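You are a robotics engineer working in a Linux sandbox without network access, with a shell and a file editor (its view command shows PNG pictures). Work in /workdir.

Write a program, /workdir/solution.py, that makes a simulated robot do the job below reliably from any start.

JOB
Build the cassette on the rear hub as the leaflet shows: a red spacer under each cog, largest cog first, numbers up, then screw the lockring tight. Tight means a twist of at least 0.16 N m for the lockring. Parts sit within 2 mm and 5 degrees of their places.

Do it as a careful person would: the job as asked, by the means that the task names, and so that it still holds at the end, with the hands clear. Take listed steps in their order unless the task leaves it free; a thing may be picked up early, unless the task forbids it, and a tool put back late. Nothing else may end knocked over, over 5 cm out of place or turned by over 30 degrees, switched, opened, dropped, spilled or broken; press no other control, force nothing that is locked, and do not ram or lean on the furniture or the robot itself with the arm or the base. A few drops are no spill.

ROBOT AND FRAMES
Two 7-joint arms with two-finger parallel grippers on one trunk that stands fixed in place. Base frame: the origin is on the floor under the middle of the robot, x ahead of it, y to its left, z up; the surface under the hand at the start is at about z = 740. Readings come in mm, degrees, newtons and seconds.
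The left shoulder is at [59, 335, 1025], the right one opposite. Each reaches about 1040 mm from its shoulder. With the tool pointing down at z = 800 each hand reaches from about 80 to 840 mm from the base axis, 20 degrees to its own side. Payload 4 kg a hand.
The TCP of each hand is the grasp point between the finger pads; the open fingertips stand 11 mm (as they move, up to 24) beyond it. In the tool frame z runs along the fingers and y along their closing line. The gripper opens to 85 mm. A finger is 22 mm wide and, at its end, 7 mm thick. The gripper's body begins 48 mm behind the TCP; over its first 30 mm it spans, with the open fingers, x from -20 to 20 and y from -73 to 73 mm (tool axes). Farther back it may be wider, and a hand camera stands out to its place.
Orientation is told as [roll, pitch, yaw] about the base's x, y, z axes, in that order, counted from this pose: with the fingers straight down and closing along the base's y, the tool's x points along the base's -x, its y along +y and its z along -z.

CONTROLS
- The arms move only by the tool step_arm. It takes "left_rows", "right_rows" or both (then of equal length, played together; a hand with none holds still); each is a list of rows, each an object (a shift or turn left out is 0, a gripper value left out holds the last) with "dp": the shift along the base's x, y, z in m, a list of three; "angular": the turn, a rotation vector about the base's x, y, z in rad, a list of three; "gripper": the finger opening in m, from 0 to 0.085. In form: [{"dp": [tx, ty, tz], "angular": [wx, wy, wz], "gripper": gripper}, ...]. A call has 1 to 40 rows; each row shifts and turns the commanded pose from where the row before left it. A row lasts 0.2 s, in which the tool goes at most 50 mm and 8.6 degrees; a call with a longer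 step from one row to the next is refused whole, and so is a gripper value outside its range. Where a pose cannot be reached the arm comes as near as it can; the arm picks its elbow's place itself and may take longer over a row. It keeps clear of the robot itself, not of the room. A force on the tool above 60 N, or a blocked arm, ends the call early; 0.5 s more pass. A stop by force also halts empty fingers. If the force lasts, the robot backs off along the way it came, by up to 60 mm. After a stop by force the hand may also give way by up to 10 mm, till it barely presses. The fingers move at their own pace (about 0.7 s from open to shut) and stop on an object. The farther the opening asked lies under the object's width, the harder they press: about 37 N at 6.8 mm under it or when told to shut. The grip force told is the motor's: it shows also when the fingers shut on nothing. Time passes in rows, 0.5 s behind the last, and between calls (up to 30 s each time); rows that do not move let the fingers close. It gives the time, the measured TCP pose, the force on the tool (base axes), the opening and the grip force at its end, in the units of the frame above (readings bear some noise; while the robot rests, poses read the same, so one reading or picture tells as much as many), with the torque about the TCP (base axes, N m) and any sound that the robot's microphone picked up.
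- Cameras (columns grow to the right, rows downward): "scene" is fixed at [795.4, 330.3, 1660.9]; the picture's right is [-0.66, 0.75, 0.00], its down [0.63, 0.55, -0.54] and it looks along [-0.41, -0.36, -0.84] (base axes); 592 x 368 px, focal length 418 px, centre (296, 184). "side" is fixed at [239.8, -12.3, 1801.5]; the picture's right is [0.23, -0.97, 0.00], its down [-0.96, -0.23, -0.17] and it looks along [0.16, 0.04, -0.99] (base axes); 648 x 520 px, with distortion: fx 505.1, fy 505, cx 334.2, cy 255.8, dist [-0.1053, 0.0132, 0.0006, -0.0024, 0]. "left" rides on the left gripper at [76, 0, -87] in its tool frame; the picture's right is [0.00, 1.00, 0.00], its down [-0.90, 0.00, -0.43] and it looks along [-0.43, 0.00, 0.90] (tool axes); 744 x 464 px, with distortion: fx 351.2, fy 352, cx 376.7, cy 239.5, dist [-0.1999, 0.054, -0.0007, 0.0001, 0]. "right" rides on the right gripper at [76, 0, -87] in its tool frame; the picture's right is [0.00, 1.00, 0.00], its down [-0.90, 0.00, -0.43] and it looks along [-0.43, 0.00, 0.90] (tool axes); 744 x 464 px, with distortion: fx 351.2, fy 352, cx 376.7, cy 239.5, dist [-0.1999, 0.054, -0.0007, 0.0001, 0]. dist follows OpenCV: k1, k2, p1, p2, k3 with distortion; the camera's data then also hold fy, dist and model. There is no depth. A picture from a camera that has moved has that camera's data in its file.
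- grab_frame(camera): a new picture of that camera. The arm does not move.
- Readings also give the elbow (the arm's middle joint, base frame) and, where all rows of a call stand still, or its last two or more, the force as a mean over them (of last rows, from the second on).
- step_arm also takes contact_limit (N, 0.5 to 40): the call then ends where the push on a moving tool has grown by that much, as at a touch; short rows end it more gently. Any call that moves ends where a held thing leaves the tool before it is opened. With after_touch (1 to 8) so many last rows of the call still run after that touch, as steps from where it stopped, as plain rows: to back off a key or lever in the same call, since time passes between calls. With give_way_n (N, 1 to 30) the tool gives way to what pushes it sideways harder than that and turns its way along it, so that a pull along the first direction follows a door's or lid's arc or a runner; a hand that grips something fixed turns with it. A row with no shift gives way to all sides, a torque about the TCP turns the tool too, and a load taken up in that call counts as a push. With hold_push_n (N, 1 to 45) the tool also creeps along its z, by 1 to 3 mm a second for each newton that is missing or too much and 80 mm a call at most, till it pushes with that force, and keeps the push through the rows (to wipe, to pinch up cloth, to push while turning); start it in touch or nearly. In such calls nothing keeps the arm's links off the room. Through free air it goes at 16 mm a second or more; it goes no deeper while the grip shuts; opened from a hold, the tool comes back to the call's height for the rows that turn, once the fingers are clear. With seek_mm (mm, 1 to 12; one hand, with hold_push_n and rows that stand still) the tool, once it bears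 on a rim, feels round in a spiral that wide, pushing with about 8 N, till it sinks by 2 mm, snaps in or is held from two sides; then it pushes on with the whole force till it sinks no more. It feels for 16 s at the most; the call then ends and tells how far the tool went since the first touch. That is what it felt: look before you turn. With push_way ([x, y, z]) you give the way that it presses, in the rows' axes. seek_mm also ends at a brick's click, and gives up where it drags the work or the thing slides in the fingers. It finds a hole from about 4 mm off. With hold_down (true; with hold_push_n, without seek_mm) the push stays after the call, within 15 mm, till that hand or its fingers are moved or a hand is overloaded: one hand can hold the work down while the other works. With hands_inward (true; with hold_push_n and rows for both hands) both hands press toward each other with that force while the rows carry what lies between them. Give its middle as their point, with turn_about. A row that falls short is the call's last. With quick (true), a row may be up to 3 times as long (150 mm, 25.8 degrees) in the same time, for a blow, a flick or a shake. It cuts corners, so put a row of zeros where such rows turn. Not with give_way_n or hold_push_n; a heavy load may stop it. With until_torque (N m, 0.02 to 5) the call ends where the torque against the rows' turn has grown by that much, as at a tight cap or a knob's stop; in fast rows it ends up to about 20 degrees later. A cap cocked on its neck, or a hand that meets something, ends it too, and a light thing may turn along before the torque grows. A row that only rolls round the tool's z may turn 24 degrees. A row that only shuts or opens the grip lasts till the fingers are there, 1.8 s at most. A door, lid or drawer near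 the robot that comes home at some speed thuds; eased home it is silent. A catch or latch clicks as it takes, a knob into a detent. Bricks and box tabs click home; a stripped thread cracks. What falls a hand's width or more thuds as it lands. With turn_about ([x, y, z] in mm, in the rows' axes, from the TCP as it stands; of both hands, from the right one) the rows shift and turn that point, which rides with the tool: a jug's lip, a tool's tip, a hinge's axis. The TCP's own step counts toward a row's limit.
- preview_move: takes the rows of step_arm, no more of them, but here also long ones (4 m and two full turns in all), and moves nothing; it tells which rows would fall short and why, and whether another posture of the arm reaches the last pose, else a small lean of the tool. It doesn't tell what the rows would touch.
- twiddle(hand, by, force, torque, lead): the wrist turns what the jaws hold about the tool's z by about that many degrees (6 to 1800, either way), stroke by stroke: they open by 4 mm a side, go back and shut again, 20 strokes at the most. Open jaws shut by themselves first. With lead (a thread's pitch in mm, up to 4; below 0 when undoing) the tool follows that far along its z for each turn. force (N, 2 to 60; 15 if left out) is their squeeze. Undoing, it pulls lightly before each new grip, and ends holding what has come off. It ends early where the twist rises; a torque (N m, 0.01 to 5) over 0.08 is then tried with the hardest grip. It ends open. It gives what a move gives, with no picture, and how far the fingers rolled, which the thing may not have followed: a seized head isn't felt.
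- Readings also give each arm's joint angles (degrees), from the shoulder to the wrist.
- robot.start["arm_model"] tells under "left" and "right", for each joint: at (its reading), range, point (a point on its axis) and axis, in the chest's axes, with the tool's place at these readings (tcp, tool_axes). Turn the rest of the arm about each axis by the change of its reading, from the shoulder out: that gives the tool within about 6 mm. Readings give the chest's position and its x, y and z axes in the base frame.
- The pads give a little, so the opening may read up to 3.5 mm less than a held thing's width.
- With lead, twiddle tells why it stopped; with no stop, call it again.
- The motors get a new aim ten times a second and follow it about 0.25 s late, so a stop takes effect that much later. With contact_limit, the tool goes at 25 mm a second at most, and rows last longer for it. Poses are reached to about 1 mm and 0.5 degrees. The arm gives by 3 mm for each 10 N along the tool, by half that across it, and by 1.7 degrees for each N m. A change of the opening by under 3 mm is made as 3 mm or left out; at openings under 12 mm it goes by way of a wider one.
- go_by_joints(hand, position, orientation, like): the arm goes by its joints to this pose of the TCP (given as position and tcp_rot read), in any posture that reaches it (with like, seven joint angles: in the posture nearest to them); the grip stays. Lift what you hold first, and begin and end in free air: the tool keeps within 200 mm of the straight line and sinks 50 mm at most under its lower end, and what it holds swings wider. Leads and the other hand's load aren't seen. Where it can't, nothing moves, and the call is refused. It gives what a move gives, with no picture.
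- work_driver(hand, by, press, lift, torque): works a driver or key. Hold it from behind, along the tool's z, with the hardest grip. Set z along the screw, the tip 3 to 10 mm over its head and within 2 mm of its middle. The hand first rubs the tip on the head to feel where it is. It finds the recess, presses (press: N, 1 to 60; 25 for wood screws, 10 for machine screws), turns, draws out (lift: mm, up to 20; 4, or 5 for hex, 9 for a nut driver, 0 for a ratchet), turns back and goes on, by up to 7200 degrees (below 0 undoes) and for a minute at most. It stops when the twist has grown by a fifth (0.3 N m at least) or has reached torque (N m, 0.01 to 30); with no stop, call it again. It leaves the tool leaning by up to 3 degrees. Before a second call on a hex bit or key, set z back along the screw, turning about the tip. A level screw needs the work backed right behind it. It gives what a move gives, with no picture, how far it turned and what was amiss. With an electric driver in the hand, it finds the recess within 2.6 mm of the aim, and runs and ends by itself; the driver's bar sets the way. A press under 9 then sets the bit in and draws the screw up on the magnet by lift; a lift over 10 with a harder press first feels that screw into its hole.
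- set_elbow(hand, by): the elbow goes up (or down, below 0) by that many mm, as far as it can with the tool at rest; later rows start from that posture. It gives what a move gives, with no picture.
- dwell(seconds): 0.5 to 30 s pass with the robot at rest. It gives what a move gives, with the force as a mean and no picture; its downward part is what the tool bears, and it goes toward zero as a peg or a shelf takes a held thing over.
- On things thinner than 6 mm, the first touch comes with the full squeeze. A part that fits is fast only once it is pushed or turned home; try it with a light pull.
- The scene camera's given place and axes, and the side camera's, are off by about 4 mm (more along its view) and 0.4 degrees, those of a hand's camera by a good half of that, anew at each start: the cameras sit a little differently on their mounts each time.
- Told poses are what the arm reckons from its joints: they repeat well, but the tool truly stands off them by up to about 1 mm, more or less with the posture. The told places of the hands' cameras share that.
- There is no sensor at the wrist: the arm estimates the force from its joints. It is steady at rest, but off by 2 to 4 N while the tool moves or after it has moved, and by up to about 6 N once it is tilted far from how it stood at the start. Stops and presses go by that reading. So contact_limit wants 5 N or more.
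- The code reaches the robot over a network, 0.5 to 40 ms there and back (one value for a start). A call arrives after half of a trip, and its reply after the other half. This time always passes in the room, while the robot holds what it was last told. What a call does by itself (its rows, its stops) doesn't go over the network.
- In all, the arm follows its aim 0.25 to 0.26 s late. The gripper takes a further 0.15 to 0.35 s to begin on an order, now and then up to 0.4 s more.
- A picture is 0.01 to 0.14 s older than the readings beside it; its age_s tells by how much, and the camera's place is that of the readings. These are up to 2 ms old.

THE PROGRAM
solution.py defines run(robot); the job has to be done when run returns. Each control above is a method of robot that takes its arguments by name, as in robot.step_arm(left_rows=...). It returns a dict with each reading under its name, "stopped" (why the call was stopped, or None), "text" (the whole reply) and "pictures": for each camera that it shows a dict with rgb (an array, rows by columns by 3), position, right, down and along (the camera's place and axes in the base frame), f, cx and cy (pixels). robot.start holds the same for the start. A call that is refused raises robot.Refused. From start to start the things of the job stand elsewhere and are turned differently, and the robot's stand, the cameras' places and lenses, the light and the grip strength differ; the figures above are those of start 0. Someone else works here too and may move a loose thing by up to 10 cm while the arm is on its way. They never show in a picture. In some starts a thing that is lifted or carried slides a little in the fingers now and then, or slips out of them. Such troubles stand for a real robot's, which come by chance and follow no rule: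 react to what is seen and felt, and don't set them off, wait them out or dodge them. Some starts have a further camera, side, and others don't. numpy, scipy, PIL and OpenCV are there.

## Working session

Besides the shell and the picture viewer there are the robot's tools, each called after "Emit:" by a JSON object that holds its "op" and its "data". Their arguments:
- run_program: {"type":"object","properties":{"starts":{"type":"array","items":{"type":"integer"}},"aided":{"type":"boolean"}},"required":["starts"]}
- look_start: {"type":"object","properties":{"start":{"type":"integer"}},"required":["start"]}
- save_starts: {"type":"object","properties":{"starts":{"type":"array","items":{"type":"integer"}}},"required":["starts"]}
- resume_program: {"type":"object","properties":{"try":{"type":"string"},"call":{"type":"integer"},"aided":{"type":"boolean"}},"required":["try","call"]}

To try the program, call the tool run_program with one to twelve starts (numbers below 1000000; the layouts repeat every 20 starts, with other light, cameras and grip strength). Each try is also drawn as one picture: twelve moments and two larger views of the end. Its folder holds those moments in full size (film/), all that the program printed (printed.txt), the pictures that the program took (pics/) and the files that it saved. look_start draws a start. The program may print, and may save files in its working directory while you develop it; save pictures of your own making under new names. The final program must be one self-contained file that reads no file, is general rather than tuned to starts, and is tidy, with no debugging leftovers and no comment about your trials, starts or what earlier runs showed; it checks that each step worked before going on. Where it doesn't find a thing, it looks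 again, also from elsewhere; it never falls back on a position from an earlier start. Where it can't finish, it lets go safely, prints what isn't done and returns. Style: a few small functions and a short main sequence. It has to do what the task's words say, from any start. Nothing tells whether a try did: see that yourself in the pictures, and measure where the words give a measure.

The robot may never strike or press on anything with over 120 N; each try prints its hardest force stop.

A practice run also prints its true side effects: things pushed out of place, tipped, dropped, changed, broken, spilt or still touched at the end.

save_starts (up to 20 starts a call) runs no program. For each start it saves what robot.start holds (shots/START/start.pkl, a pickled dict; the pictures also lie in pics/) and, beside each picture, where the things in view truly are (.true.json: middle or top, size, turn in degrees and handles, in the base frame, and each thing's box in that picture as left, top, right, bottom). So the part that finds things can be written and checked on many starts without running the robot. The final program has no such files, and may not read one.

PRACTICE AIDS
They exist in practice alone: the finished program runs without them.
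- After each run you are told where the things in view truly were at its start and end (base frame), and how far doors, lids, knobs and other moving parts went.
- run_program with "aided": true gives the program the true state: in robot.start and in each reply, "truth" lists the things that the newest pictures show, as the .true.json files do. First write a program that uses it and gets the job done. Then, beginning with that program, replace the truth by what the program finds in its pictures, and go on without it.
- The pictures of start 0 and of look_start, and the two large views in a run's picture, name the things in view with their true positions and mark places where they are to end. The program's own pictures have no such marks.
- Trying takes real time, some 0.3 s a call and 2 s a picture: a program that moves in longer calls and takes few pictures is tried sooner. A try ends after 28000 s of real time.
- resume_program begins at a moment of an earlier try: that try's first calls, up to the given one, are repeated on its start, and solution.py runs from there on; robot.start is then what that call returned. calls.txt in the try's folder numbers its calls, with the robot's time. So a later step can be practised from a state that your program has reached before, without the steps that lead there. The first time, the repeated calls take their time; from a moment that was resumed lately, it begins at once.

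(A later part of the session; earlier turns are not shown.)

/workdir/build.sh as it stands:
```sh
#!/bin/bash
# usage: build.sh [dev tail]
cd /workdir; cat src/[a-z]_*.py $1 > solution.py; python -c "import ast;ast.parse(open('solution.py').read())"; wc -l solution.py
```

```bash
cd /workdir; cat src/a_head.py src/b_shapes.py src/c_vision.py src/d_hand.py
```

```text
"""Build a bicycle cassette on the rear hub: eight spacers, eight cogs and the lockring.

Lengths are in mm, angles in degrees, and poses are 4 x 4 matrices in the base frame.
A part's frame lies in the middle of its upper face; a cog's number is on its -x side.
"""
from collections import namedtuple
from itertools import chain, product

import cv2
import numpy as np
from scipy.optimize import least_squares
from scipy.spatial.transform import Rotation

TABLE_Z = 744.0           # top of the kit's mat, roughly; measured once the hub is found
TOOTH_COUNTS = (21, 19, 17, 16, 15, 14, 13, 12)
# Heights on the hub, from the end of its axle.
CAP_TOP, SPLINE_TOP, SPLINE_SEAT, STAND_FOOT = -4.3, -6.0, -42.0, -150.0
SPACER_THICKNESS = 2.62
WIDE_OPEN = 85.0
WEDGE_OFFSET = 20.0       # how far off its middle the jaws wedge a cog that is wider than they open
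BORE_CHORD = 12.3         # how far from a cog's middle a finger bears in its bore
UP = np.array([0.0, 0.0, 1.0])


class Trouble(Exception):
    """A step did not work."""


# ---------------------------------------------------------------- poses

def frame(position=(0, 0, 0), axes=np.eye(3)):
    pose = np.eye(4)
    pose[:3, :3], pose[:3, 3] = axes, position
    return pose


def shift(x=0.0, y=0.0, z=0.0):
    return frame((x, y, z))


def turn(order, *angles):
    return frame(axes=Rotation.from_euler(order, np.squeeze(angles), degrees=True).as_matrix())


def heading(way):
    """The level frame whose x runs along a direction."""
    return turn('z', np.degrees(np.arctan2(way[1], way[0])))


def apply(pose, points):
    """Points of a frame (or of a stack of frames) in the parent frame."""
    return points @ np.swapaxes(pose[..., :3, :3], -1, -2) + pose[..., None, :3, 3]


def tilt_of(pose):
    return np.degrees(np.arccos(np.minimum(np.abs(pose[..., 2, 2]), 1)))


def spokes(count):
    angles = np.arange(count) * 2 * np.pi / count
    return np.column_stack([np.cos(angles), np.sin(angles), np.zeros(count)])


# ---------------------------------------------------------------- the parts

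def circle(radius, side, wall=0.0, z=0.0, count=48):
    """Edge rows (point, normal away from the material, depth of the wall below it)."""
    out = spokes(count)
    return np.column_stack([out * radius + UP * z, out * side, np.full(count, wall)])


def cog_edges(teeth, pitch_radius):
    """Edge rows of a cog for a half-inch chain with a bore of nine splines."""
    half = np.array([[2.2, -3.25, -.57, .82], [3.55, -1.65, -.9, .44], [4.5, .5, -.93, .37]])
    gullet = np.vstack([half, half * [-1, 1, -1, 1], [0, -3.9, 0, 1]])
    rows = np.zeros((len(gullet), 7))
    rows[:, [0, 1, 3, 4]] = gullet * [1, -1, 1, -1] - [0, pitch_radius, 0, 0]

    def around(rows, count, phase=0.0):
        turns = [turn('z', (k + phase) * 360 / count)[:3, :3] for k in range(count)]
        return np.vstack([np.column_stack([rows[:, :3] @ t.T, rows[:, 3:6] @ t.T, rows[:, 6]])
                          for t in turns])

    tip = np.array([[0, -pitch_radius - 2.5, 0, 0, -1, 0, 0]])
    return np.vstack([around(rows, teeth), around(tip, teeth, .5), circle(16.85, -1)])


class Part:
    """A ring-shaped part: its looks, its size, and where it was last seen."""

    def __init__(self, name, look, edges, radius, band, thickness, teeth=0):
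        self.name, self.look, self.edges = name, look, edges
        self.radius, self.band, self.thickness, self.teeth = radius, band, thickness, teeth
        self.spins = [turn('z', k * 120 / teeth) for k in (0, -1, 1)] if teeth else [np.eye(4)]
        self.too_wide = 2 * radius > WIDE_OPEN
        self.pose, self.home, self.keyed = None, None, False     # keyed: its number was seen
        self.tried, self.doubted = [], []         # grasps tried, places where it was not


def cog(teeth):
    pitch_radius = 6.35 / np.sin(np.pi / teeth)
    return Part(f'{teeth}T cog', 'bright', cog_edges(teeth, pitch_radius), pitch_radius + 2,
                (17.1, pitch_radius - 4.1), 1.8, teeth)


def spacer(number):
    edges = np.vstack([circle(20.5, 1, 2.6), circle(17.4, -1, 2.6)])
    return Part(f'spacer {number}', 'red', edges, 20.5, (17.4, 20.5), SPACER_THICKNESS)


def lockring():
    edges = np.vstack([circle(20.1, 1, 3.8), circle(10.6, -1, 7, count=24)])
    return Part('lockring', 'dark', edges, 20, (10.6, 20), 10)


def axle_cap():
    edges = np.vstack([circle(8.3, 1, 1.65), circle(4.7, -1, -3.4)])
    return Part('hub', 'bright', edges, 8.5, (5, 8.5), 3)


# ---------------------------------------------------------------- seeing

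class Picture:
    """A camera picture, with maps that are high on metal, red, dark, green and blue things."""

    def __init__(self, shot, mount_error=np.eye(4)):
        axes = np.column_stack([shot['right'], shot['down'], shot['along']])
        self.told = frame(shot['position'], axes)
        self.pose = self.told @ mount_error
        self.focal = np.array([shot['f'], shot.get('fy', shot['f'])])
        self.centre = np.array([shot['cx'], shot['cy']])
        self.dist = shot.get('dist', np.zeros(5))
        rgb = cv2.GaussianBlur(shot['rgb'].astype(np.float32), (0, 0), .6)
        r, g, b = np.log(rgb + .4 * np.median(rgb)).transpose(2, 0, 1)
        self.maps = {'bright': (r + 2 * b) / 3, 'red': r - g, 'dark': .25 * (r + b) - 1.5 * g,
                     'green': g - np.maximum(r, b), 'blue': b - (r + g) / 2}

    def pixels(self, points):
        local = (points - self.pose[:3, 3]) @ self.pose[:3, :3]
        x, y = np.moveaxis(local[..., :2] / np.maximum(local[..., 2:], 1), -1, 0)
        k1, k2, p1, p2, k3 = self.dist
        r2 = np.minimum(x * x + y * y, 2.5)
        radial = 1 + r2 * (k1 + r2 * (k2 + r2 * k3))
        bent = [x * radial + 2 * p1 * x * y + p2 * (r2 + 2 * x * x),
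                y * radial + 2 * p2 * x * y + p1 * (r2 + 2 * y * y)]
        return np.stack(bent, -1) * self.focal + self.centre

    def read(self, look, pixels):
        """A map's values at some pixels; outside the picture it goes on as at the border."""
        table = pixels.reshape(-1, pixels.shape[-2], 2).astype(np.float32)
        values = [cv2.remap(self.maps[look], table[i:i + 30000], None, cv2.INTER_LINEAR,
                            borderMode=cv2.BORDER_REPLICATE) for i in range(0, len(table), 30000)]
        return np.vstack(values).reshape(pixels.shape[:-1])

    def plan_view(self, look, middle, half, cell):
        """The map as seen from straight above on a level square, and that square's points."""
        steps = np.arange(-half, half + cell / 2, cell)
        grid = np.stack(np.meshgrid(steps, steps, 0, indexing='ij'), -1)[:, :, 0] + middle
        pixels = self.pixels(grid)
        inside = ((pixels > 0) & (pixels < self.maps[look].shape[::-1])).all(-1)
        return np.where(inside, self.read(look, pixels), np.median(self.maps[look])), grid


def ring_spots(picture, part, middle, half, count):
    """The places near a point that look most like a ring of the part's colour and size."""
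    cell = part.band[0] / 11
    view, grid = picture.plan_view(part.look, middle, half + 1.3 * part.radius, cell)
    band = cv2.dilate(view, np.ones((3, 3)))
    radii = np.array([np.mean(part.band), .5 * part.band[0], 1.3 * part.radius]) / cell
    score = 0
    for way in spokes(16)[:, :2]:
        on, inside, outside = (np.roll(layer, -np.round(way * radius).astype(int), (0, 1))
                               for layer, radius in zip((band, view, view), radii))
        score = score + np.tanh(3 * (on - inside)) + np.tanh(3 * (on - outside))
    score = cv2.GaussianBlur(score, (0, 0), 1)
    peaks = (score == cv2.dilate(score, np.ones((9, 9))))
    peaks &= np.abs(grid - middle).max(-1) <= half
    return grid[peaks][np.argsort(-score[peaks])[:count]]


def edge_steps(picture, part, poses, reach):
    """For each pose and edge point: how sharply the map falls across it, at 13 offsets."""
    points = apply(poses, part.edges[:, :3])
    normals = apply(poses, part.edges[:, 3:6]) - poses[:, None, :3, 3]
    axis = poses[:, None, :3, 2]
    sight = points - picture.pose[:3, 3]
    wall_shows = (sight * normals).sum(-1) * (sight * axis).sum(-1) > 0
    points = points - axis * (wall_shows * part.edges[:, 6])[..., None]
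    here = picture.pixels(points)
    per_mm = picture.pixels(points + normals) - here
    pixel = np.linalg.norm(sight, axis=-1).mean() / picture.focal[0]
    offsets = np.linspace(-4 / 3, 4 / 3, 17) * max(reach, 2.5 * pixel)
    values = picture.read(part.look, here[:, :, None] + per_mm[:, :, None] * offsets[:, None])
    across = np.cross(np.cross(axis, normals), sight)
    across /= np.linalg.norm(across, axis=-1, keepdims=True)
    return values[..., :-4] - values[..., 4:], offsets[2:-2], points, normals, across


def fit(pictures, part, guesses, slack=(8, 8, 8, 25, 25), reach=4.0):
    """Draw each guessed pose onto the part's edges; gives the best pose and its match (0 to 1).

    slack tells how far the guesses may be off: along x, y, z and about x, y.
    """
    poses = start = np.array(guesses).reshape(-1, 4, 4)
    poses, swell = poses.copy(), np.zeros((len(poses), 1))
    stiffness = np.diag(np.r_[slack[:3], np.radians([*slack[3:], 30]), 1] ** -2.0)
    for stage in (1, 1, .8, .6, .5, .4, .3, .25, .2, .2, .2):
        turned = Rotation.from_matrix(poses[:, :3, :3] @ start[:, :3, :3].transpose(0, 2, 1))
        drift = np.hstack([(poses - start)[:, :3, 3], turned.as_rotvec(), swell])
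        matrix, pull = stiffness, -drift @ stiffness
        for picture in pictures:
            steps, offsets, points, normals, across = edge_steps(picture, part, poses, reach * stage)
            sharp = np.maximum(steps, 1e-4) ** 3 * np.exp(-(offsets / offsets[-1]) ** 2)
            found = sharp @ offsets / sharp.sum(-1) - swell
            weight = np.clip(steps.max(-1) / .25, 0, 1) ** 2 / (1 + (2.5 * found / offsets[-1]) ** 2)
            weight *= 8 / offsets[-1] ** 2
            slope = (across * normals).sum(-1, keepdims=True)
            rows = np.dstack([across, np.cross(points - poses[:, None, :3, 3], across), slope])
            matrix = matrix + np.einsum('sni,sn,snj->sij', rows, weight, rows, optimize=True)
            pull = pull + np.einsum('sni,sn->si', rows, weight * found * slope[..., 0])
        step = np.linalg.solve(matrix, pull[..., None])[..., 0]
        poses[:, :3, :3] = Rotation.from_rotvec(step[:, 3:6]).as_matrix() @ poses[:, :3, :3]
        poses[:, :3, 3] += step[:, :3]
        swell = swell + step[:, 6:]
    match = np.mean([edge_match(picture, part, poses) for picture in pictures], 0)
    best = np.argmax(match - tilt_of(poses) / 400)
    return poses[best], match[best]


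def edge_match(picture, part, poses):
    steps = edge_steps(picture, part, poses, 1.2)[0]
    own = steps[..., 5:8].max(-1) - .5 * np.maximum(steps[..., [0, -1]].max(-1), 0)
    return np.clip(own / .12, 0, 1).mean(-1)


def read_number(picture, part, pose):
    """A cog's pose turned by whole teeth to where its number is, or None if none shows."""
    height = min(6.8, .8 * (part.band[1] - part.band[0]) - .45)
    text = np.zeros((40, 140), np.uint8)
    for left, letter in zip((30, 56, 87), f'{part.teeth}T'):
        cv2.putText(text, letter, (left, 34), cv2.FONT_HERSHEY_SIMPLEX, 1.35, 255, 4)
    cell = height / 32
    blur = np.linalg.norm(pose[:3, 3] - picture.pose[:3, 3]) / picture.focal[0] / cell
    text = -cv2.GaussianBlur(text.astype(np.float32), (0, 0), max(blur, 2))[8:34, 14:126]
    down, right = np.mgrid[-17:17, -62:62] * cell
    patch = np.stack([.1 - np.mean(part.band) - down, -right, 0 * down], -1)
    poses = [pose @ turn('z', k * 360 / part.teeth) for k in range(part.teeth)]
    scores = [cv2.matchTemplate(picture.read('bright', picture.pixels(apply(p, patch))), text,
                                cv2.TM_CCOEFF_NORMED).max() for p in poses]
    note('number', part.name, np.sort(scores)[-2:], np.argmax(scores))
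    return poses[np.argmax(scores)] if max(scores) > .76 else None


# ---------------------------------------------------------------- the hands

TOOL_DOWN = turn('y', 180)
ARM_REACH, WRIST_TO_TCP = 715.0, 310.0


def finger_reach(opening):
    """How far the fingertips stand beyond the TCP; they swing forward as they shut."""
    return .89 * np.sqrt(57.15 ** 2 - (min(opening, WIDE_OPEN) / 2 - 4.9) ** 2) - 27.3


def backed_to(pose, height):
    """A tool pose drawn back along its fingers till it is at least that high."""
    return pose @ shift(z=min(0, (height - pose[2, 3]) / pose[2, 2]))


class Hand:
    """One arm with its gripper and camera."""

    def __init__(self, robot, side):
        self.robot, self.side, self.reply = robot, side, robot.start
        self.sign = 1 if side == 'left' else -1
        self.shoulder = np.add(robot.start['chest position'],
                               robot.start['arm_model'][side]['point'][1])
        self.mount_error = np.eye(4)
        self.hub = None          # the end of the axle, as this arm reckons it
        self.load = None         # pose of the held part in the tool frame

    def reading(self, name):
        return self.reply[f'{self.side}_{name}']

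    @property
    def pose(self):
        return shift(*self.reading('position')) @ turn('xyz', self.reading('tcp_rot')) @ TOOL_DOWN

    def look(self):
        shot = self.robot.grab_frame(camera=self.side)['pictures'][self.side]
        return Picture(shot, self.mount_error)

    def stretch(self, pose):
        return np.linalg.norm(pose[:3, 3] - WRIST_TO_TCP * pose[:3, 2] - self.shoulder)

    def bearing(self, point):
        return np.degrees(np.arctan2(*(point[:2] - self.shoulder[:2])[::-1]))

    def lean_and_roll(self, pose):
        """The tool's lean as a rotation vector, and its roll (0 to 360) from the wrist's stop."""
        axis = np.cross(UP, -pose[:3, 2])
        lean = axis / max(np.linalg.norm(axis), 1e-9) * np.arccos(np.clip(-pose[2, 2], -1, 1))
        level = Rotation.from_rotvec(-lean).as_matrix() @ (pose @ TOOL_DOWN)[:3, :3]
        yaw = np.degrees(np.arctan2(level[1, 0], level[0, 0]))
        return lean, (yaw - self.bearing(pose[:3, 3])) % 360

    def upright(self, point, roll):
        """The pose with the fingers straight down at a point."""
        return shift(*point) @ turn('z', roll + self.bearing(point)) @ TOOL_DOWN

    def rows(self, goals, step, turn_step=7.5):
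        """Rows from the present pose through the goals, round the way that the wrist can go."""
        rows, start = [], self.pose
        lean, roll = self.lean_and_roll(start)
        roll += 360 * round((180 - self.sign * self.reading('joint angles')[6] - roll) / 360)
        for goal in goals:
            new_lean, new_roll = self.lean_and_roll(goal)
            if abs((new_roll - roll + 180) % 360 - 180) < 20:
                new_roll += 360 * round((roll - new_roll) / 360)
            yaws = roll + self.bearing(start[:3, 3]), new_roll + self.bearing(goal[:3, 3])
            way = goal[:3, 3] - start[:3, 3]
            angle = abs(yaws[1] - yaws[0]) + np.degrees(np.linalg.norm(new_lean - lean))
            count = int(max(np.linalg.norm(way) / step, angle / turn_step)) + 1
            turns = (Rotation.from_rotvec(np.linspace(lean, new_lean, count + 1))
                     * Rotation.from_rotvec(np.outer(np.radians(np.linspace(*yaws, count + 1)), UP)))
            rows += [{'dp': (way / count / 1000).tolist(), 'angular': w.tolist()}
                     for w in (turns[1:] * turns[:-1].inv()).as_rotvec()]
            start, lean, roll = goal, new_lean, new_roll
        return rows

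    def play(self, rows, **options):
        """Play rows; tells whether a touch ended them early."""
        for first in range(0, len(rows), 40):
            self.reply = self.robot.step_arm(**{f'{self.side}_rows': rows[first:first + 40]},
                                             **options)
            stopped = self.reply['stopped']
            if stopped and 'left the tool' in stopped:
                self.load = None
                raise Trouble('it slipped out of the fingers')
            if stopped and not options:
                raise Trouble(stopped)
            if stopped:
                return True
        return False

    def can_reach(self, goals):
        rows = self.rows(goals, 150, 30)[:40]
        return 'fall short' not in self.robot.preview_move(**{f'{self.side}_rows': rows})['text']

    def move(self, goal, opening=None, step=None):
        for _ in range(2):
            rows = self.rows([goal], step or (45 if self.load is None else 25))
            if opening is not None:
                rows[0]['gripper'] = min(opening, WIDE_OPEN) / 1000
            self.play(rows + [{}])
            if np.linalg.norm((self.pose - goal)[:3, 3]) < 6:
                return
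        raise Trouble(f'the {self.side} hand fell short of its goal')

    def feel(self, goal, step=4.0, force=8.0):
        """Move slowly toward a pose; tells whether something was touched on the way."""
        return self.play(self.rows([goal], step, 4), contact_limit=force)

    def grip(self, opening):
        self.play([{'gripper': float(np.clip(opening, 0, WIDE_OPEN)) / 1000}, {}, {}])

    def rise(self):
        """Draw back along the fingers to above everything on the bench."""
        if self.pose[2, 3] < self.hub[2, 3] + 40:
            self.move(backed_to(self.pose, self.hub[2, 3] + 45))

    def travel(self, goal, opening=None):
        """Go to a pose over the top of things, unless it is close by."""
        ahead = np.linalg.inv(self.pose) @ goal
        if np.hypot(*ahead[:2, 3]) > 15 or np.trace(ahead[:3, :3]) < 2.96:
            self.rise()
            if goal[2, 3] < self.hub[2, 3] + 40:
                self.move(backed_to(goal, self.hub[2, 3] + 45), opening)
        self.move(goal, opening)

    def park(self):
        place = self.hub[:3, 3] + [-130, 340 * self.sign, 170]
        if np.linalg.norm(self.pose[:3, 3] - place) > 30:
            self.travel(self.upright(place, np.clip(self.lean_and_roll(self.pose)[1], 40, 320)))
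```

```bash
cd /workdir; cat src/e_find.py src/f_grasp.py
```

```text
# ---------------------------------------------------------------- finding the hub and the parts

class Bench:
    """What is known of the work: the hands, the parts in building order, the kit's posts."""

    def __init__(self, robot):
        self.robot = robot
        self.hands = [Hand(robot, 'left'), Hand(robot, 'right')]
        self.loose = [part for k, teeth in enumerate(TOOTH_COUNTS)
                      for part in (spacer(k + 1), cog(teeth))] + [lockring()]
        self.built, self.posts = [], {}
        self.hand = self.hands[0]

    @property
    def hub(self):
        return self.hands[0].hub

    def use(self, hand):
        """Make this the working hand, and clear the other out of its way."""
        self.hands[hand is self.hands[0]].park()
        self.hand = hand
        return hand

    def seat(self, part):
        """The height, from the axle's end, of the next part's lower face once it is on."""
        if part.look == 'dark':
            return SPLINE_TOP
        return SPLINE_SEAT + sum(done.thickness for done in self.built)


def stand_place(pictures):
    """Roughly where the hub's blue stand is: the bluest spot with green mat all round it."""
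    score = 0
    for picture in pictures:
        (green, grid), (blue, _) = (picture.plan_view(look, np.array([550, 0, TABLE_Z]), 500, 4)
                                    for look in ('green', 'blue'))
        score = score + (cv2.blur((blue > .15) * 1.0, (19, 19))
                         * cv2.blur((green > .08) * 1.0, (55, 55)) ** 2)
    return grid[np.unravel_index(np.argmax(score), score.shape)]


def see_cap(picture, hub, half=0):
    """The hub's pose as the bright cap on its axle shows it, or None."""
    cap, guess = axle_cap(), hub @ shift(z=CAP_TOP)
    spots = ring_spots(picture, cap, guess[:3, 3], half, 4) if half else [guess[:3, 3]]
    pose, match = fit([picture], cap, [frame(spot, hub[:3, :3]) for spot in spots],
                      (4, 4, .01, .01, .01), 2.5)
    note('cap', pose, match)
    return frame(pose[:3, 3] - UP * CAP_TOP, hub[:3, :3]) if match > .6 else None


def calibrate(hand):
    """Find the hub and the camera's place on its mount: view the axle all round, then touch it."""
    sights = []
    for roll, aside, height in ((40, 0, 110), (40, -60, 50), (40, 0, 40), (180, 0, 40),
                                (180, 30, 130), (320, 0, 40)):
        roll = 180 + (roll - 180) * hand.sign
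        hand.move(hand.upright(hand.hub[:3, 3] + UP * height, roll) @ shift(aside), WIDE_OPEN)
        picture = hand.look()
        hub = see_cap(picture, hand.hub, 12 if sights else 45)
        if hub is not None:
            sights.append((picture, picture.pixels(hub[:3, 3] + UP * CAP_TOP)))
            hand.hub = hub
        elif not sights:
            break
    if len(sights) < 5:
        raise Trouble('the hub was not found')

    def misfit(values, touched):
        hand.mount_error = shift(*values[3:6]) @ turn('xyz', values[6:])
        errors = [values[3:6] / 2.5, values[6:] / .25, [(values[2] - z) / .1 for z in touched]]
        for picture, pixel in sights:
            picture.pose = picture.told @ hand.mount_error
            errors.append((picture.pixels(values[:3] + UP * CAP_TOP) - pixel) / .5)
        return np.concatenate(errors)

    def solve(*touched):
        found = least_squares(misfit, np.r_[hand.hub[:3, 3], np.zeros(6)], args=(touched,)).x
        note('calibration', found, misfit(found, touched)[6:])
        hand.hub[:3, 3] = found[:3]
        misfit(found, touched)

    solve()
    above = hand.upright(hand.hub[:3, 3] + UP * (finger_reach(0) + 12), roll)
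    hand.grip(0)
    hand.move(above)
    if not hand.feel(above @ shift(z=20), 1, 5):
        raise Trouble('the axle was not felt')
    solve(hand.pose[2, 3] - finger_reach(0))
    hand.rise()


def find_hub(bench):
    """Find the hub for both hands; if it is not where it seemed to be, look again from above."""
    pictures = [Picture(shot) for shot in bench.robot.start['pictures'].values()]
    for retry in bench.hands + [None]:
        for hand in bench.hands:
            hand.hub, hand.mount_error = shift(*stand_place(pictures) - UP * STAND_FOOT), np.eye(4)
        try:
            calibrate(bench.use(bench.hands[1]))
            bench.hands[0].hub = bench.hands[1].hub.copy()
            return calibrate(bench.use(bench.hands[0]))
        except Trouble:
            if retry is None:
                raise
            bench.use(retry).travel(retry.upright(np.array([400, 100 * retry.sign, 1130]),
                                                  180 - 145 * retry.sign))
            pictures = [retry.look()]


def lying_ways(part):
    """Turns that a part may have when it lies flat or leans on something."""
    leans = [turn('zyz', -way, tilt, way) for tilt, count in ((0, 1), (18, 6), (36, 10))
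             for way in np.arange(count) * 360 / count]
    return np.array([lean @ spin for lean in leans for spin in part.spins])


def plausible(bench, part, pose):
    """Whether a part can rest there: on the bench or the hub, and not where another part is."""
    x, y, z = pose[:3, 3] - bench.hub[:3, 3]
    on_hub = np.hypot(x, y) < 50 and bench.seat(part) - 1 < z < 25
    on_bench = STAND_FOOT - 12 < z < STAND_FOOT + 45 and np.hypot(x, y) > 30
    taken = [other.pose[:3, 3] for other in bench.loose if other is not part
             and other.look == part.look and other.pose is not None]
    return (on_hub or on_bench) and all(np.linalg.norm(pose[:2, 3] - p[:2]) > 14 for p in taken)


def sightings(bench, picture, part, fussy):
    """Where a part may be in a picture of the kit, as (merit, pose); fussy keeps to the mat."""
    middle = bench.hub[:3, 3]
    spots = list(ring_spots(picture, part, middle + UP * (STAND_FOOT + 12), 330, 14))
    for height in (0, bench.seat(part) + part.thickness):
        spots += list(ring_spots(picture, part, middle + UP * height, 35, 1))
    for spot in spots:
        pose, match = fit([picture], part, shift(*spot) @ lying_ways(part), reach=5)
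        bore = picture.pixels(apply(pose, spokes(12) * .6 * part.band[0]))
        on_mat = np.sort(picture.read('green', bore))[-4] > .06
        away = np.linalg.norm(pose[:2, 3] - middle[:2])
        match -= .15 * sum(np.linalg.norm((pose - old)[:2, 3]) < 14 for old in part.doubted)
        if match > .62 and (not fussy or (match > .8 and (on_mat or away < 30))):
            yield match - away / 1000, pose


def overviews(bench):
    """Pictures of the kit, first from afar, then of each corner and from other sides."""
    for x, y, distance, roll in ((-10, 90, 430, 35), (110, 130, 300, 35), (-130, 150, 300, 35),
                                 (0, 60, 280, 270), (20, 250, 380, 100), (60, 40, 300, 130)):
        for hand in bench.hands:
            target = bench.hub[:3, 3] + [x, y * hand.sign, STAND_FOOT]
            pose = hand.upright(target, 180 + (roll - 180) * hand.sign)
            pose = pose @ shift(.36 * distance - 76, 0, 87 - .93 * distance)
            while hand.stretch(pose) > ARM_REACH:
                pose[:2, 3] += .02 * (hand.shoulder[:2] - pose[:2, 3])
            pose = hand.upright(pose[:3, 3], np.clip(hand.lean_and_roll(pose)[1], 30, 330))
            bench.use(hand).travel(pose, WIDE_OPEN)
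            yield hand.look()


def survey(bench):
    """Look over the kit till every loose part has a place; gives the pictures that it took."""
    pictures, views = [], overviews(bench)
    while missing := [part for part in bench.loose if part.pose is None]:
        pictures.append(next(views, None))
        if pictures[-1] is None:
            raise Trouble('not found: ' + ', '.join(part.name for part in missing))
        kinds = {(part.look, part.teeth): part for part in missing}
        seen = {kind: list(sightings(bench, pictures[-1], part, fussy=len(pictures) <= 6))
                for kind, part in kinds.items()}
        offers = [(*offer, part) for part in missing for offer in seen[part.look, part.teeth]]
        for merit, pose, part in sorted(offers, key=lambda offer: -offer[0]):
            if part.pose is None and plausible(bench, part, pose):
                part.pose = pose
                note('found', part.name, pose, merit)
    return pictures


def take_stock(bench):
    """Find every part. Raised ones stand on posts, and the cogs lie keyed as the hub is."""
    pictures = survey(bench)
    for part in bench.loose:
        part.home = part.pose
        if part.pose[2, 3] - part.thickness > bench.hub[2, 3] + STAND_FOOT + 3:
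            bench.posts[part] = part.pose
    cogs, keyed = [part for part in bench.loose if part.teeth], []
    for picture in chain(pictures, overviews(bench)):
        poses = [read_number(picture, part, fit([picture], part, part.pose)[0]) for part in cogs]
        keyed += [pose[:2, 0] for pose in poses if pose is not None]
        if len(keyed) >= 5:
            for hand in bench.hands:
                hand.hub = shift(*hand.hub[:3, 3]) @ heading(np.median(keyed, axis=0))
            note('stock', bench.hub, len(keyed))
            return
    raise Trouble('the numbers on the cogs could not be read')


# ---------------------------------------------------------------- choosing a grasp

Grasp = namedtuple('Grasp', 'hand tool width on_mat')


def obstacles(bench, part):
    """Points on the hub and its stand, on the kit's posts and on the other parts."""
    def disc(pose, radius, z=0.0):
        return apply(pose, np.vstack([spokes(int(r) + 1) * r + UP * z
                                      for r in np.arange(radius, 0, -10)]))

    clouds = [disc(bench.hub, 48, STAND_FOOT + 6), disc(bench.hub, 9), disc(bench.hub, 17, SPLINE_TOP)]
    clouds += [disc(bench.hub, 30, z) for z in np.arange(SPLINE_SEAT - 1, STAND_FOOT, -15)]
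    clouds += [disc(pose, 22 if owner.teeth else 17, -2) for owner, pose in bench.posts.items()]
    clouds += [disc(other.pose, other.radius) for other in bench.built + bench.loose
               if other is not part and other.pose is not None]
    return np.vstack(clouds)


def hand_blocks(width):
    """The gripper as blocks (x from, x to, |y| from, |y| to, front z) that reach back along z."""
    half, tips = min(width + 10, WIDE_OPEN) / 2, finger_reach(width)
    return np.array([[-11, 11, min(width, WIDE_OPEN) / 2, half + 8, tips],
                     [-14, 14, half, half + 20, tips - 22], [-20, 20, -99, 62 + half / 4, -32],
                     [-52, 40, -99, 40, -66], [40, 92, -99, 16, -68], [-50, 85, -99, 50, -135]])


def clearance(tool, blocks, points):
    """The least room between the hand and some points, all along its way in."""
    x, y, z = apply(np.linalg.inv(tool), points).T[:, :, None]
    x0, x1, y0, y1, front = blocks.T
    return np.max([x0 - x, x - x1, y0 - abs(y), abs(y) - y1, z - front], 0).min()


def lowest(tool, blocks):
    corners = [(x, side * y1, front) for x0, x1, _, y1, front in blocks
               for x in (x0, x1) for side in (-1, 1)]
    return apply(tool, np.array(corners))[:, 2].min()


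def grip_depth(bench, part):
    """How far the fingertips should go past the middle of the part's rim."""
    if part.look == 'dark':
        return 5.5
    below = bench.seat(part) - SPACER_THICKNESS * bool(part.teeth)
    return min(8.5, SPLINE_TOP - 3.4 - below + part.thickness / 2)


def grasps(part, face, depth, wedged=False, leans=(0,)):
    """Ways to take a part whose upper face is given: (tool pose, width, lean).

    The jaws go across it. One that is too wide for that is wedged into them against its peg,
    or else pinched between bore and rim.
    """
    width, offsets = 2 * part.radius - .3, [shift()]
    if wedged:
        offsets, leans = [shift(WEDGE_OFFSET)], (0,)
    elif width > WIDE_OPEN:
        width = part.radius - BORE_CHORD
        offsets = [shift(y=side * (BORE_CHORD + width / 2)) for side in (-1, 1)]
    count = part.teeth * (1 + part.teeth % 2) or 18
    rim = face @ shift(z=-min(part.thickness, 4) / 2)
    for spin, offset, lean in product(np.arange(count) * 360 / count, offsets, leans):
        bite = depth - 8 * abs(np.sin(np.radians(lean))) * (depth < 5)
        tool = rim @ turn('z', spin) @ offset @ turn('y', lean) @ TOOL_DOWN
        yield tool @ shift(z=bite - finger_reach(width)), width, lean


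def plan_grasp(bench, part, hands):
    """The handiest grasp that is clear of things and in reach both here and at the hub."""
    wedged = part.too_wide and np.linalg.norm((part.pose - part.home)[:3, 3]) < 6
    depth = 1 if part.too_wide and not wedged else grip_depth(bench, part)
    points = obstacles(bench, part)
    points = points[np.linalg.norm(points - part.pose[:3, 3], axis=1) < 220]
    options = []
    for tool, width, lean in grasps(part, part.pose, depth, wedged, (0, -10, 10, -20, 20, -30, 30)):
        blocks = hand_blocks(width)
        lack = max(0, bench.hub[2, 3] + STAND_FOOT - lowest(tool, blocks)) / -tool[2, 2]
        tool = tool @ shift(z=-lack)
        room = clearance(tool, blocks, points)
        cost = (abs(lean) / 8 + tilt_of(tool) / 20 + lack / 3 + 3 * max(0, 1.5 + lack - depth)
                + .5 * max(0, 4 - room) + 3 * max(0, -room))
        cost += sum(2 * (np.trace(tool[:3, :3].T @ old[:3, :3]) > 2.8) for old in part.tried)
        for hand in hands:
            route = [backed_to(tool, hand.hub[2, 3] + 45), tool,
                     hand.hub @ shift(z=30) @ np.linalg.inv(part.pose) @ tool]
            rolls = np.array([hand.lean_and_roll(pose)[1] for pose in [hand.pose] + route])
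            stretch = max(map(hand.stretch, route))
            across = hand.sign * (bench.hub[1, 3] - tool[1, 3])
            options.append((cost + np.abs(rolls[1] - [rolls[0], 180 - 145 * hand.sign]).sum() / 200
                            + stretch / 200 + max(0, stretch - ARM_REACH) + max(0, across - 110)
                            + max(0, abs(rolls[1:] - 180).max() - 165), route, room,
                            Grasp(hand, tool, width, lack > 0)))
    options.sort(key=lambda option: option[0])
    for cost, route, room, grasp in options[:12]:
        if bench.use(grasp.hand).can_reach(route):
            note('plan', part.name, grasp.hand.side, grasp.tool @ TOOL_DOWN, 'cost', cost, 'room', room)
            return grasp
    raise Trouble('it is out of reach')
```

```bash
cd /workdir; cat src/g_steps.py; cat x1.py x2.py
```

```text
# ---------------------------------------------------------------- picking up

def examine(bench, part):
    """Measure a loose part from two places close by, and look for a cog's number."""
    hand, tool, width, _ = plan_grasp(bench, part, bench.hands)
    hand.travel(backed_to(tool, max(hand.hub[2, 3] + 45, tool[2, 3] + 60)), WIDE_OPEN)
    pictures = [hand.look()]
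    hand.move(tool @ shift(z=-55), width + 10)
    pictures.append(hand.look())
    guesses = [part.pose, *shift(*part.pose[:3, 3]) @ lying_ways(part)]
    pose, match = fit(pictures, part, guesses, reach=5)
    note('examine', part.name, pose, match, [float(edge_match(p, part, pose[None])[0]) for p in pictures])
    if tilt_of(pose) < 3:
        pose = shift(*pose[:3, 3]) @ heading(pose[:, 0])
    numbered = [read_number(picture, part, pose) for picture in pictures if part.teeth]
    numbered = [found for found in numbered if found is not None]
    if match < (.5 if numbered else .7):
        part.doubted.append(part.pose)
        raise Trouble('it is not where it was seen')
    part.pose, part.keyed = (numbered[-1], True) if numbered else (pose, not part.teeth)


def wedge(hand, tool):
    """Take a cog that is wider than the open jaws: push them onto its rim, against its peg."""
    hand.feel(tool @ shift(-7, 0, -3))
    hand.move(tool @ shift(-1, 0, -3), step=2)
    pushed = tool @ shift(17, 0, 5)
    hand.play(hand.rows([pushed], 2) + [{}])
    back = (hand.pose - pushed)[:3, 3] - .5 * tool[:3, 0]
    hand.play([{'dp': (back / 5000).tolist()}] * 5 + [{}] * 2)


def pick(bench, part):
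    """Examine the part, take it and lift it; tells whether it could be taken across its width."""
    examine(bench, part)
    hand, tool, width, on_mat = plan_grasp(bench, part, [bench.hand])
    part.tried.append(tool)
    hand.travel(tool @ shift(-7 * (width > WIDE_OPEN), 0, -45), width + 10)
    if width > WIDE_OPEN:
        wedge(hand, tool)
        holds = hand.reading('finger_gap') > WIDE_OPEN + .7
    else:
        hand.feel(tool @ shift(z=-4))
        hand.feel(tool @ shift(z=8 * on_mat), 1.5, 6)
        holds = (np.linalg.inv(tool) @ hand.pose)[2, 3] > -3
        if holds:
            hand.grip(width - 11)
            holds = abs(hand.reading('finger_gap') - width) < 3
    note('picked', hand.pose @ TOOL_DOWN, hand.reading('finger_gap'), hand.reading('contact_force'))
    if not holds:
        hand.grip(width + 10)
        raise Trouble('the grasp missed')
    hand.load = np.linalg.inv(hand.pose) @ part.pose
    hand.move(shift(z=8) @ hand.pose, step=4)
    hand.rise()
    return width > part.radius


def let_go(hand):
    if hand.reading('finger_gap') > WIDE_OPEN:
        hand.play([{'dp': (-1.5e-3 * hand.pose[:3, 0]).tolist()}] * 11, contact_limit=40)
    hand.load = None
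    hand.grip(hand.reading('finger_gap') + 10)
    hand.move(shift(z=max(20, hand.hub[2, 3] + 45 - hand.pose[2, 3])) @ hand.pose, step=25)


def turn_over(bench, part):
    """Pass the held part to the other hand, which takes it from its other face."""
    giver, taker = bench.hand, bench.hands[bench.hand is bench.hands[0]]
    meeting = shift(450, 0, 1060) @ turn('x', -90 * giver.sign) @ TOOL_DOWN
    giver.move(shift(450, 100 * giver.sign, 1060) @ turn('x', -90 * giver.sign) @ TOOL_DOWN)
    face = meeting @ giver.load @ shift(z=-part.thickness) @ turn('y', 180)

    def fingertips(tool, width):
        return apply(tool, np.array([[0, side * (width / 2 + 4), 20] for side in (-1, 1)]))

    def merit(grasp):
        apart = fingertips(*grasp[:2])[:, None] - fingertips(meeting, grasp[1])
        return min(np.linalg.norm(apart[..., ::2], axis=-1).min(), 35) + grasp[0][:3, 0] @ [-2, 0, 3]

    tool, width, _ = max(grasps(part, face, 3 if part.too_wide else grip_depth(bench, part)), key=merit)
    note('meeting', giver.pose, tool)
    taker.move(tool @ shift(z=-100), width + 12)
    giver.move(meeting)
    taker.move(tool @ shift(z=-30))
    taker.feel(tool, 2)
    taker.grip(width - 11)
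    note('taken', taker.pose, giver.pose, taker.reading('finger_gap'), taker.reading('contact_force'))
    if abs(taker.reading('finger_gap') - width) < 3:
        taker.load, giver.load, bench.hand = np.linalg.inv(taker.pose) @ face, None, taker
        part.keyed = not part.teeth
    empty = giver if bench.hand is taker else taker
    empty.grip(width + 12)
    empty.move(empty.pose @ shift(z=-100), step=20)
    empty.park()
    bench.hand.move(bench.hand.upright(bench.hub[:3, 3] + UP * 90, 180 - 145 * bench.hand.sign))
    see_load(bench.hand, part)


# ---------------------------------------------------------------- putting on

def see_load(hand, part):
    """Measure how the part sits in the fingers, where it may have slid; gives the picture."""
    picture, tool = hand.look(), hand.pose
    pivot = shift(*hand.load[:3, 3])
    guesses = [tool @ shift(x, 0, z) @ pivot @ turn('xy', roll, pitch) @ np.linalg.inv(pivot) @ hand.load
               for x, z, roll, pitch in product((0, -6, 6), (0, -6, 6), (0,), (0, -14, 14, -30, 30))]
    pose, match = fit([picture], part, [guess @ spin for guess in guesses for spin in part.spins])
    note('load', np.linalg.inv(tool @ hand.load) @ pose, match)
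    if match < .55:
        raise Trouble('it is not seen in the fingers')
    numbered = read_number(picture, part, pose) if part.teeth else None
    hand.load = np.linalg.inv(tool) @ (pose if numbered is None else numbered)
    part.keyed |= numbered is not None
    return picture


def over_hub(hand, part, height, aside=(0, 0)):
    """The tool pose that holds the part square over the hub, its lower face at that height."""
    return hand.hub @ shift(*aside, height + part.thickness) @ np.linalg.inv(hand.load)


def line_up(hand, part):
    """Bring the held part over the axle and correct by the camera till the two are in line."""
    height = 40 if part.look == 'dark' else .5
    hand.travel(over_hub(hand, part, max(height, 25)))
    for _ in range(3):
        hand.feel(over_hub(hand, part, height))
        hub = see_cap(see_load(hand, part), hand.hub)
        hand.hub = hand.hub if hub is None else hub
        error = np.linalg.inv(hand.pose) @ over_hub(hand, part, height)
        if np.linalg.norm(error[:3, 3]) < 2.5 and np.trace(error[:3, :3]) > 2.997:
            return
        hand.feel(over_hub(hand, part, height + 8))


def slide_on(bench, hand, part):
    """Lower the part onto the splines; where it bears on their ends, feel for the way in."""
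    def depth():
        return hand.hub[2, 3] + SPLINE_TOP + part.thickness - (hand.pose @ hand.load)[2, 3]

    seat = bench.seat(part)
    for aside in [(0, 0), *spokes(6)[:, :2] * .7, *spokes(10)[:, :2] * 1.4]:
        for height in (3.5, 2.3, 1.3):
            hand.feel(over_hub(hand, part, SPLINE_TOP + height, aside), 2, 6)
        note('aim', np.linalg.inv(hand.hub) @ hand.pose @ hand.load)
        if part.look == 'dark':
            hand.feel(over_hub(hand, part, seat - 1.5), 1, 6)
            return
        push = 12 if part.teeth and not part.too_wide else 8
        hand.feel(over_hub(hand, part, max(seat - 2.5, SPLINE_TOP - 5), aside), 1, push)
        note('depth', depth(), hand.reading('contact_force'))
        if depth() < 2.3 and not part.too_wide:
            hand.play([{}] * 2, hold_push_n=8, seek_mm=2, push_way=[0, 0, -1])
            note('sought', depth(), np.linalg.inv(hand.hub) @ hand.pose @ hand.load)
        if depth() > 2.3:
            hand.feel(shift(z=min(0, depth() + seat - SPLINE_TOP)) @ hand.pose, 2, 6)
            note('down', depth(), np.linalg.inv(hand.hub) @ hand.pose @ hand.load)
            return
    raise Trouble('it does not go onto the splines')


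def is_seated(bench, part, released):
    """Look whether the part lies level at its place; in doubt, press it down and feel."""
    hand = bench.hand
    hand.travel(hand.hub @ shift(z=45) @ TOOL_DOWN, WIDE_OPEN)
    picture, top = hand.look(), bench.seat(part) + part.thickness
    hub = see_cap(picture, hand.hub)
    seat = (hand.hub if hub is None else hub) @ shift(z=top)
    pose, match = fit([picture], part, seat, (.3, .3, 4, 3, 3), 2)
    pose = read_number(picture, part, pose) if part.teeth else pose
    note('seated', None if pose is None else np.linalg.inv(seat) @ pose, match)
    if pose is not None and match > .45:
        error = np.linalg.inv(seat) @ pose
        if np.linalg.norm(error[:3, 3]) < 2.2 and np.trace(error[:3, :3]) > 2.99:
            return True
    elif not released:
        return False
    return abs(press_top(hand, 28 if part.look == 'dark' else 39, 12) - top + .4) < 1.2


def press_top(hand, opening, force):
    """Press the fingertips down on both sides of the axle; gives the height that they reach."""
    above = hand.hub @ shift(z=finger_reach(opening) + 10) @ TOOL_DOWN
    hand.travel(above @ shift(z=-10), opening)
    hand.grip(opening)
    hand.feel(above @ shift(z=10 - SPLINE_SEAT), 2, force)
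    height = hand.pose[2, 3] - finger_reach(opening) - hand.hub[2, 3]
    note('pressed', height, hand.reading('contact_force'))
    hand.rise()
    return height


def set_down(bench, part):
    """If the part is still held, put it back where it first lay."""
    hand = bench.hand
    if hand.load is not None:
        goal = part.home @ np.linalg.inv(hand.load)
        hand.travel(shift(z=30) @ goal)
        hand.feel(goal, 2)
        let_go(hand)
        part.pose = part.home


def fetch(bench, part):
    """Get the part into a hand, number up and with its bore free."""
    across = pick(bench, part)
    if not part.keyed:
        see_load(bench.hand, part)
    if not part.keyed:
        turn_over(bench, part)
    if not across:
        set_down(bench, part)
        across = pick(bench, part)
    if not (across and part.keyed):
        raise Trouble('it does not lie right in the hand')


def put_on(bench, part):
    """Take one part to its place on the hub; after a mishap, find it again and start over."""
    for _ in range(6):
        survey(bench)
        released = False
        try:
            fetch(bench, part)
            line_up(bench.hand, part)
            slide_on(bench, bench.hand, part)
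            let_go(bench.hand)
            released = True
        except Trouble as trouble:
            print(f'{part.name}: {trouble}')
            set_down(bench, part)
        if is_seated(bench, part, released):
            return
        part.pose = None
    raise Trouble(f'the {part.name} could not be put on')


def resists(hand, tool):
    """Grip the lockring and turn on slowly; gives the mean twist that it bears."""
    hand.travel(tool @ shift(z=-15), 55)
    hand.feel(tool, 2)
    hand.grip(28)
    twists = []
    for _ in range(6):
        hand.play([{'angular': [0, 0, -np.radians(1.5)]}] * 2)
        twists.append(hand.reading('ft_torque')[2])
    hand.grip(55)
    note('twists', np.array(twists))
    return np.mean(twists[1:])


def tighten(bench):
    """Screw the lockring down till the twist rises, and feel that it is down and tight."""
    hand = bench.hand
    tool = hand.upright(hand.hub[:3, 3] + UP * (SPLINE_TOP + 2 + finger_reach(40)), 180)
    for _ in range(7):
        hand.travel(tool @ shift(z=-15), 55)
        hand.feel(tool, 2)
        hand.reply = bench.robot.twiddle(hand=hand.side, by=540, force=30, torque=.35, lead=1.0)
        note('twiddle', hand.reply['stopped'], hand.pose @ TOOL_DOWN, hand.reading('finger_gap'))
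        if hand.reply['stopped'] and resists(hand, tool) > .3:
            if press_top(hand, 28, 6) < SPLINE_TOP + 7.5:
                return
    raise Trouble('the lockring is not tight')


def run(robot):
    bench = Bench(robot)
    try:
        find_hub(bench)
        take_stock(bench)
        while bench.loose:
            put_on(bench, bench.loose[0])
            bench.built.append(bench.loose.pop(0))
            bench.built[-1].pose = bench.hub @ shift(z=bench.seat(bench.built[-1]))
            print('on the hub:', bench.built[-1].name)
        tighten(bench)
        bench.hand.park()
    except Trouble as trouble:
        print('Not done:', trouble)
def lay(bench, part, x, y):
    hand = bench.hand; goal = shift(x, y, 746) @ np.linalg.inv(hand.load)
    goal = hand.upright(goal[:3, 3] * [0, 0, 1] + [x, y, 0], 180 - 140 * hand.sign); goal[:2, 3] -= (goal @ hand.load)[:2, 3] - [x, y]
    hand.travel(shift(z=30) @ goal); hand.feel(goal, 2); hand.load = None; hand.grip(hand.reading('finger_gap') + 12); hand.rise(); part.pose = None
def _run(robot):
    bench = Bench(robot); find_hub(bench); take_stock(bench)
    part = bench.loose[5]
    pick(bench, part)
    turn_over(bench, part); note('keyed', part.keyed)
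    lay(bench, part, 548, 92 * bench.hand.sign)
    survey(bench); fetch(bench, part); note('keyed', part.keyed); set_down(bench, part); examine(bench, part)
    part = bench.loose[1]; examine(bench, part); hand = bench.hand
    tool = part.pose @ turn('z', 360 / 21) @ shift(28) @ TOOL_DOWN @ shift(z=5 - finger_reach(82))
    hand.travel(tool @ shift(z=-30), 85); hand.feel(tool); hand.grip(60); note('gap', hand.reading('finger_gap')); hand.load = np.linalg.inv(hand.pose) @ part.pose; hand.rise()
    lay(bench, part, 548, -95)
    survey(bench); fetch(bench, part); note('keyed', part.keyed); set_down(bench, part); examine(bench, part)
def _run(robot):
    bench=resumed(robot); h=bench.hands[1]; part=cog(17); part.pose=shift(547.8,93.7,746.3)@turn('z',-18.2)
    def p(tag): builtins.print(tag,describe(h.pose@TOOL_DOWN),h.reading('contact_force'),h.reading('finger_gap'),h.reading('grip_force'))
    def shut(g):
        for k in range(3):
            try: return h.grip(g)
            except Trouble: builtins.print('  (left)')
    def lift():
        try: h.move(shift(z=15)@h.pose,step=3)
        except Trouble: builtins.print('  (left)')
        p('   up'); pic=h.look(); T,m=fit([pic],part,[part.pose,shift(z=14)@part.pose]); builtins.print('   cog',describe(T),round(m,2))
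        if T[2,3]>754: h.feel(shift(z=-15)@h.pose,2,6)
        T[2,3]=746.3; part.pose=shift(*T[:3,3])@heading(T[:,0])
    h.move(shift(z=25)@h.pose,85); h=bench.use(bench.hands[0]); part.pose=shift(548.6,91.7,746)@turn('z',-18.2)
    for lean in (30,45,60):
        w=72.9; face=part.pose@turn('z',round((130+18.2)/(180/17))*180/17)
        tool=face@shift(z=-1.8)@turn('y',lean)@TOOL_DOWN
        side=11 if apply(tool,np.array([[11,0,0]]))[0,2]<tool[2,3] else -11
        tool=tool@shift(-side,0,-finger_reach(w))
        builtins.print('lean',lean,describe(tool[:3,2]),describe(tool[:3,0]))
        h.travel(shift(z=30)@tool,78); h.grip(78); h.feel(shift(z=-6)@tool,2,5); p('touch'); shut(62); p(' shut'); lift(); shut(85); h.move(shift(z=30)@h.pose)
    tool=part.pose@turn('z',-20)@shift(z=-1.8+finger_reach(8))@TOOL_DOWN
    h.travel(shift(z=30)@tool,0); shut(0); h.feel(shift(z=-6)@tool,2,5); p('inside'); h.play([{'dp':[0,0,-.001]}]); shut(18); p(' open'); lift()
    shut(0); h.rise()
```

```bash
cd /workdir; ./build.sh dev.py; nproc; free -g
```

```text
997 solution.py
2
               total        used        free      shared  buff/cache   available
Mem:               3           0           3           0           0           3
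Swap:              0           0           0
```

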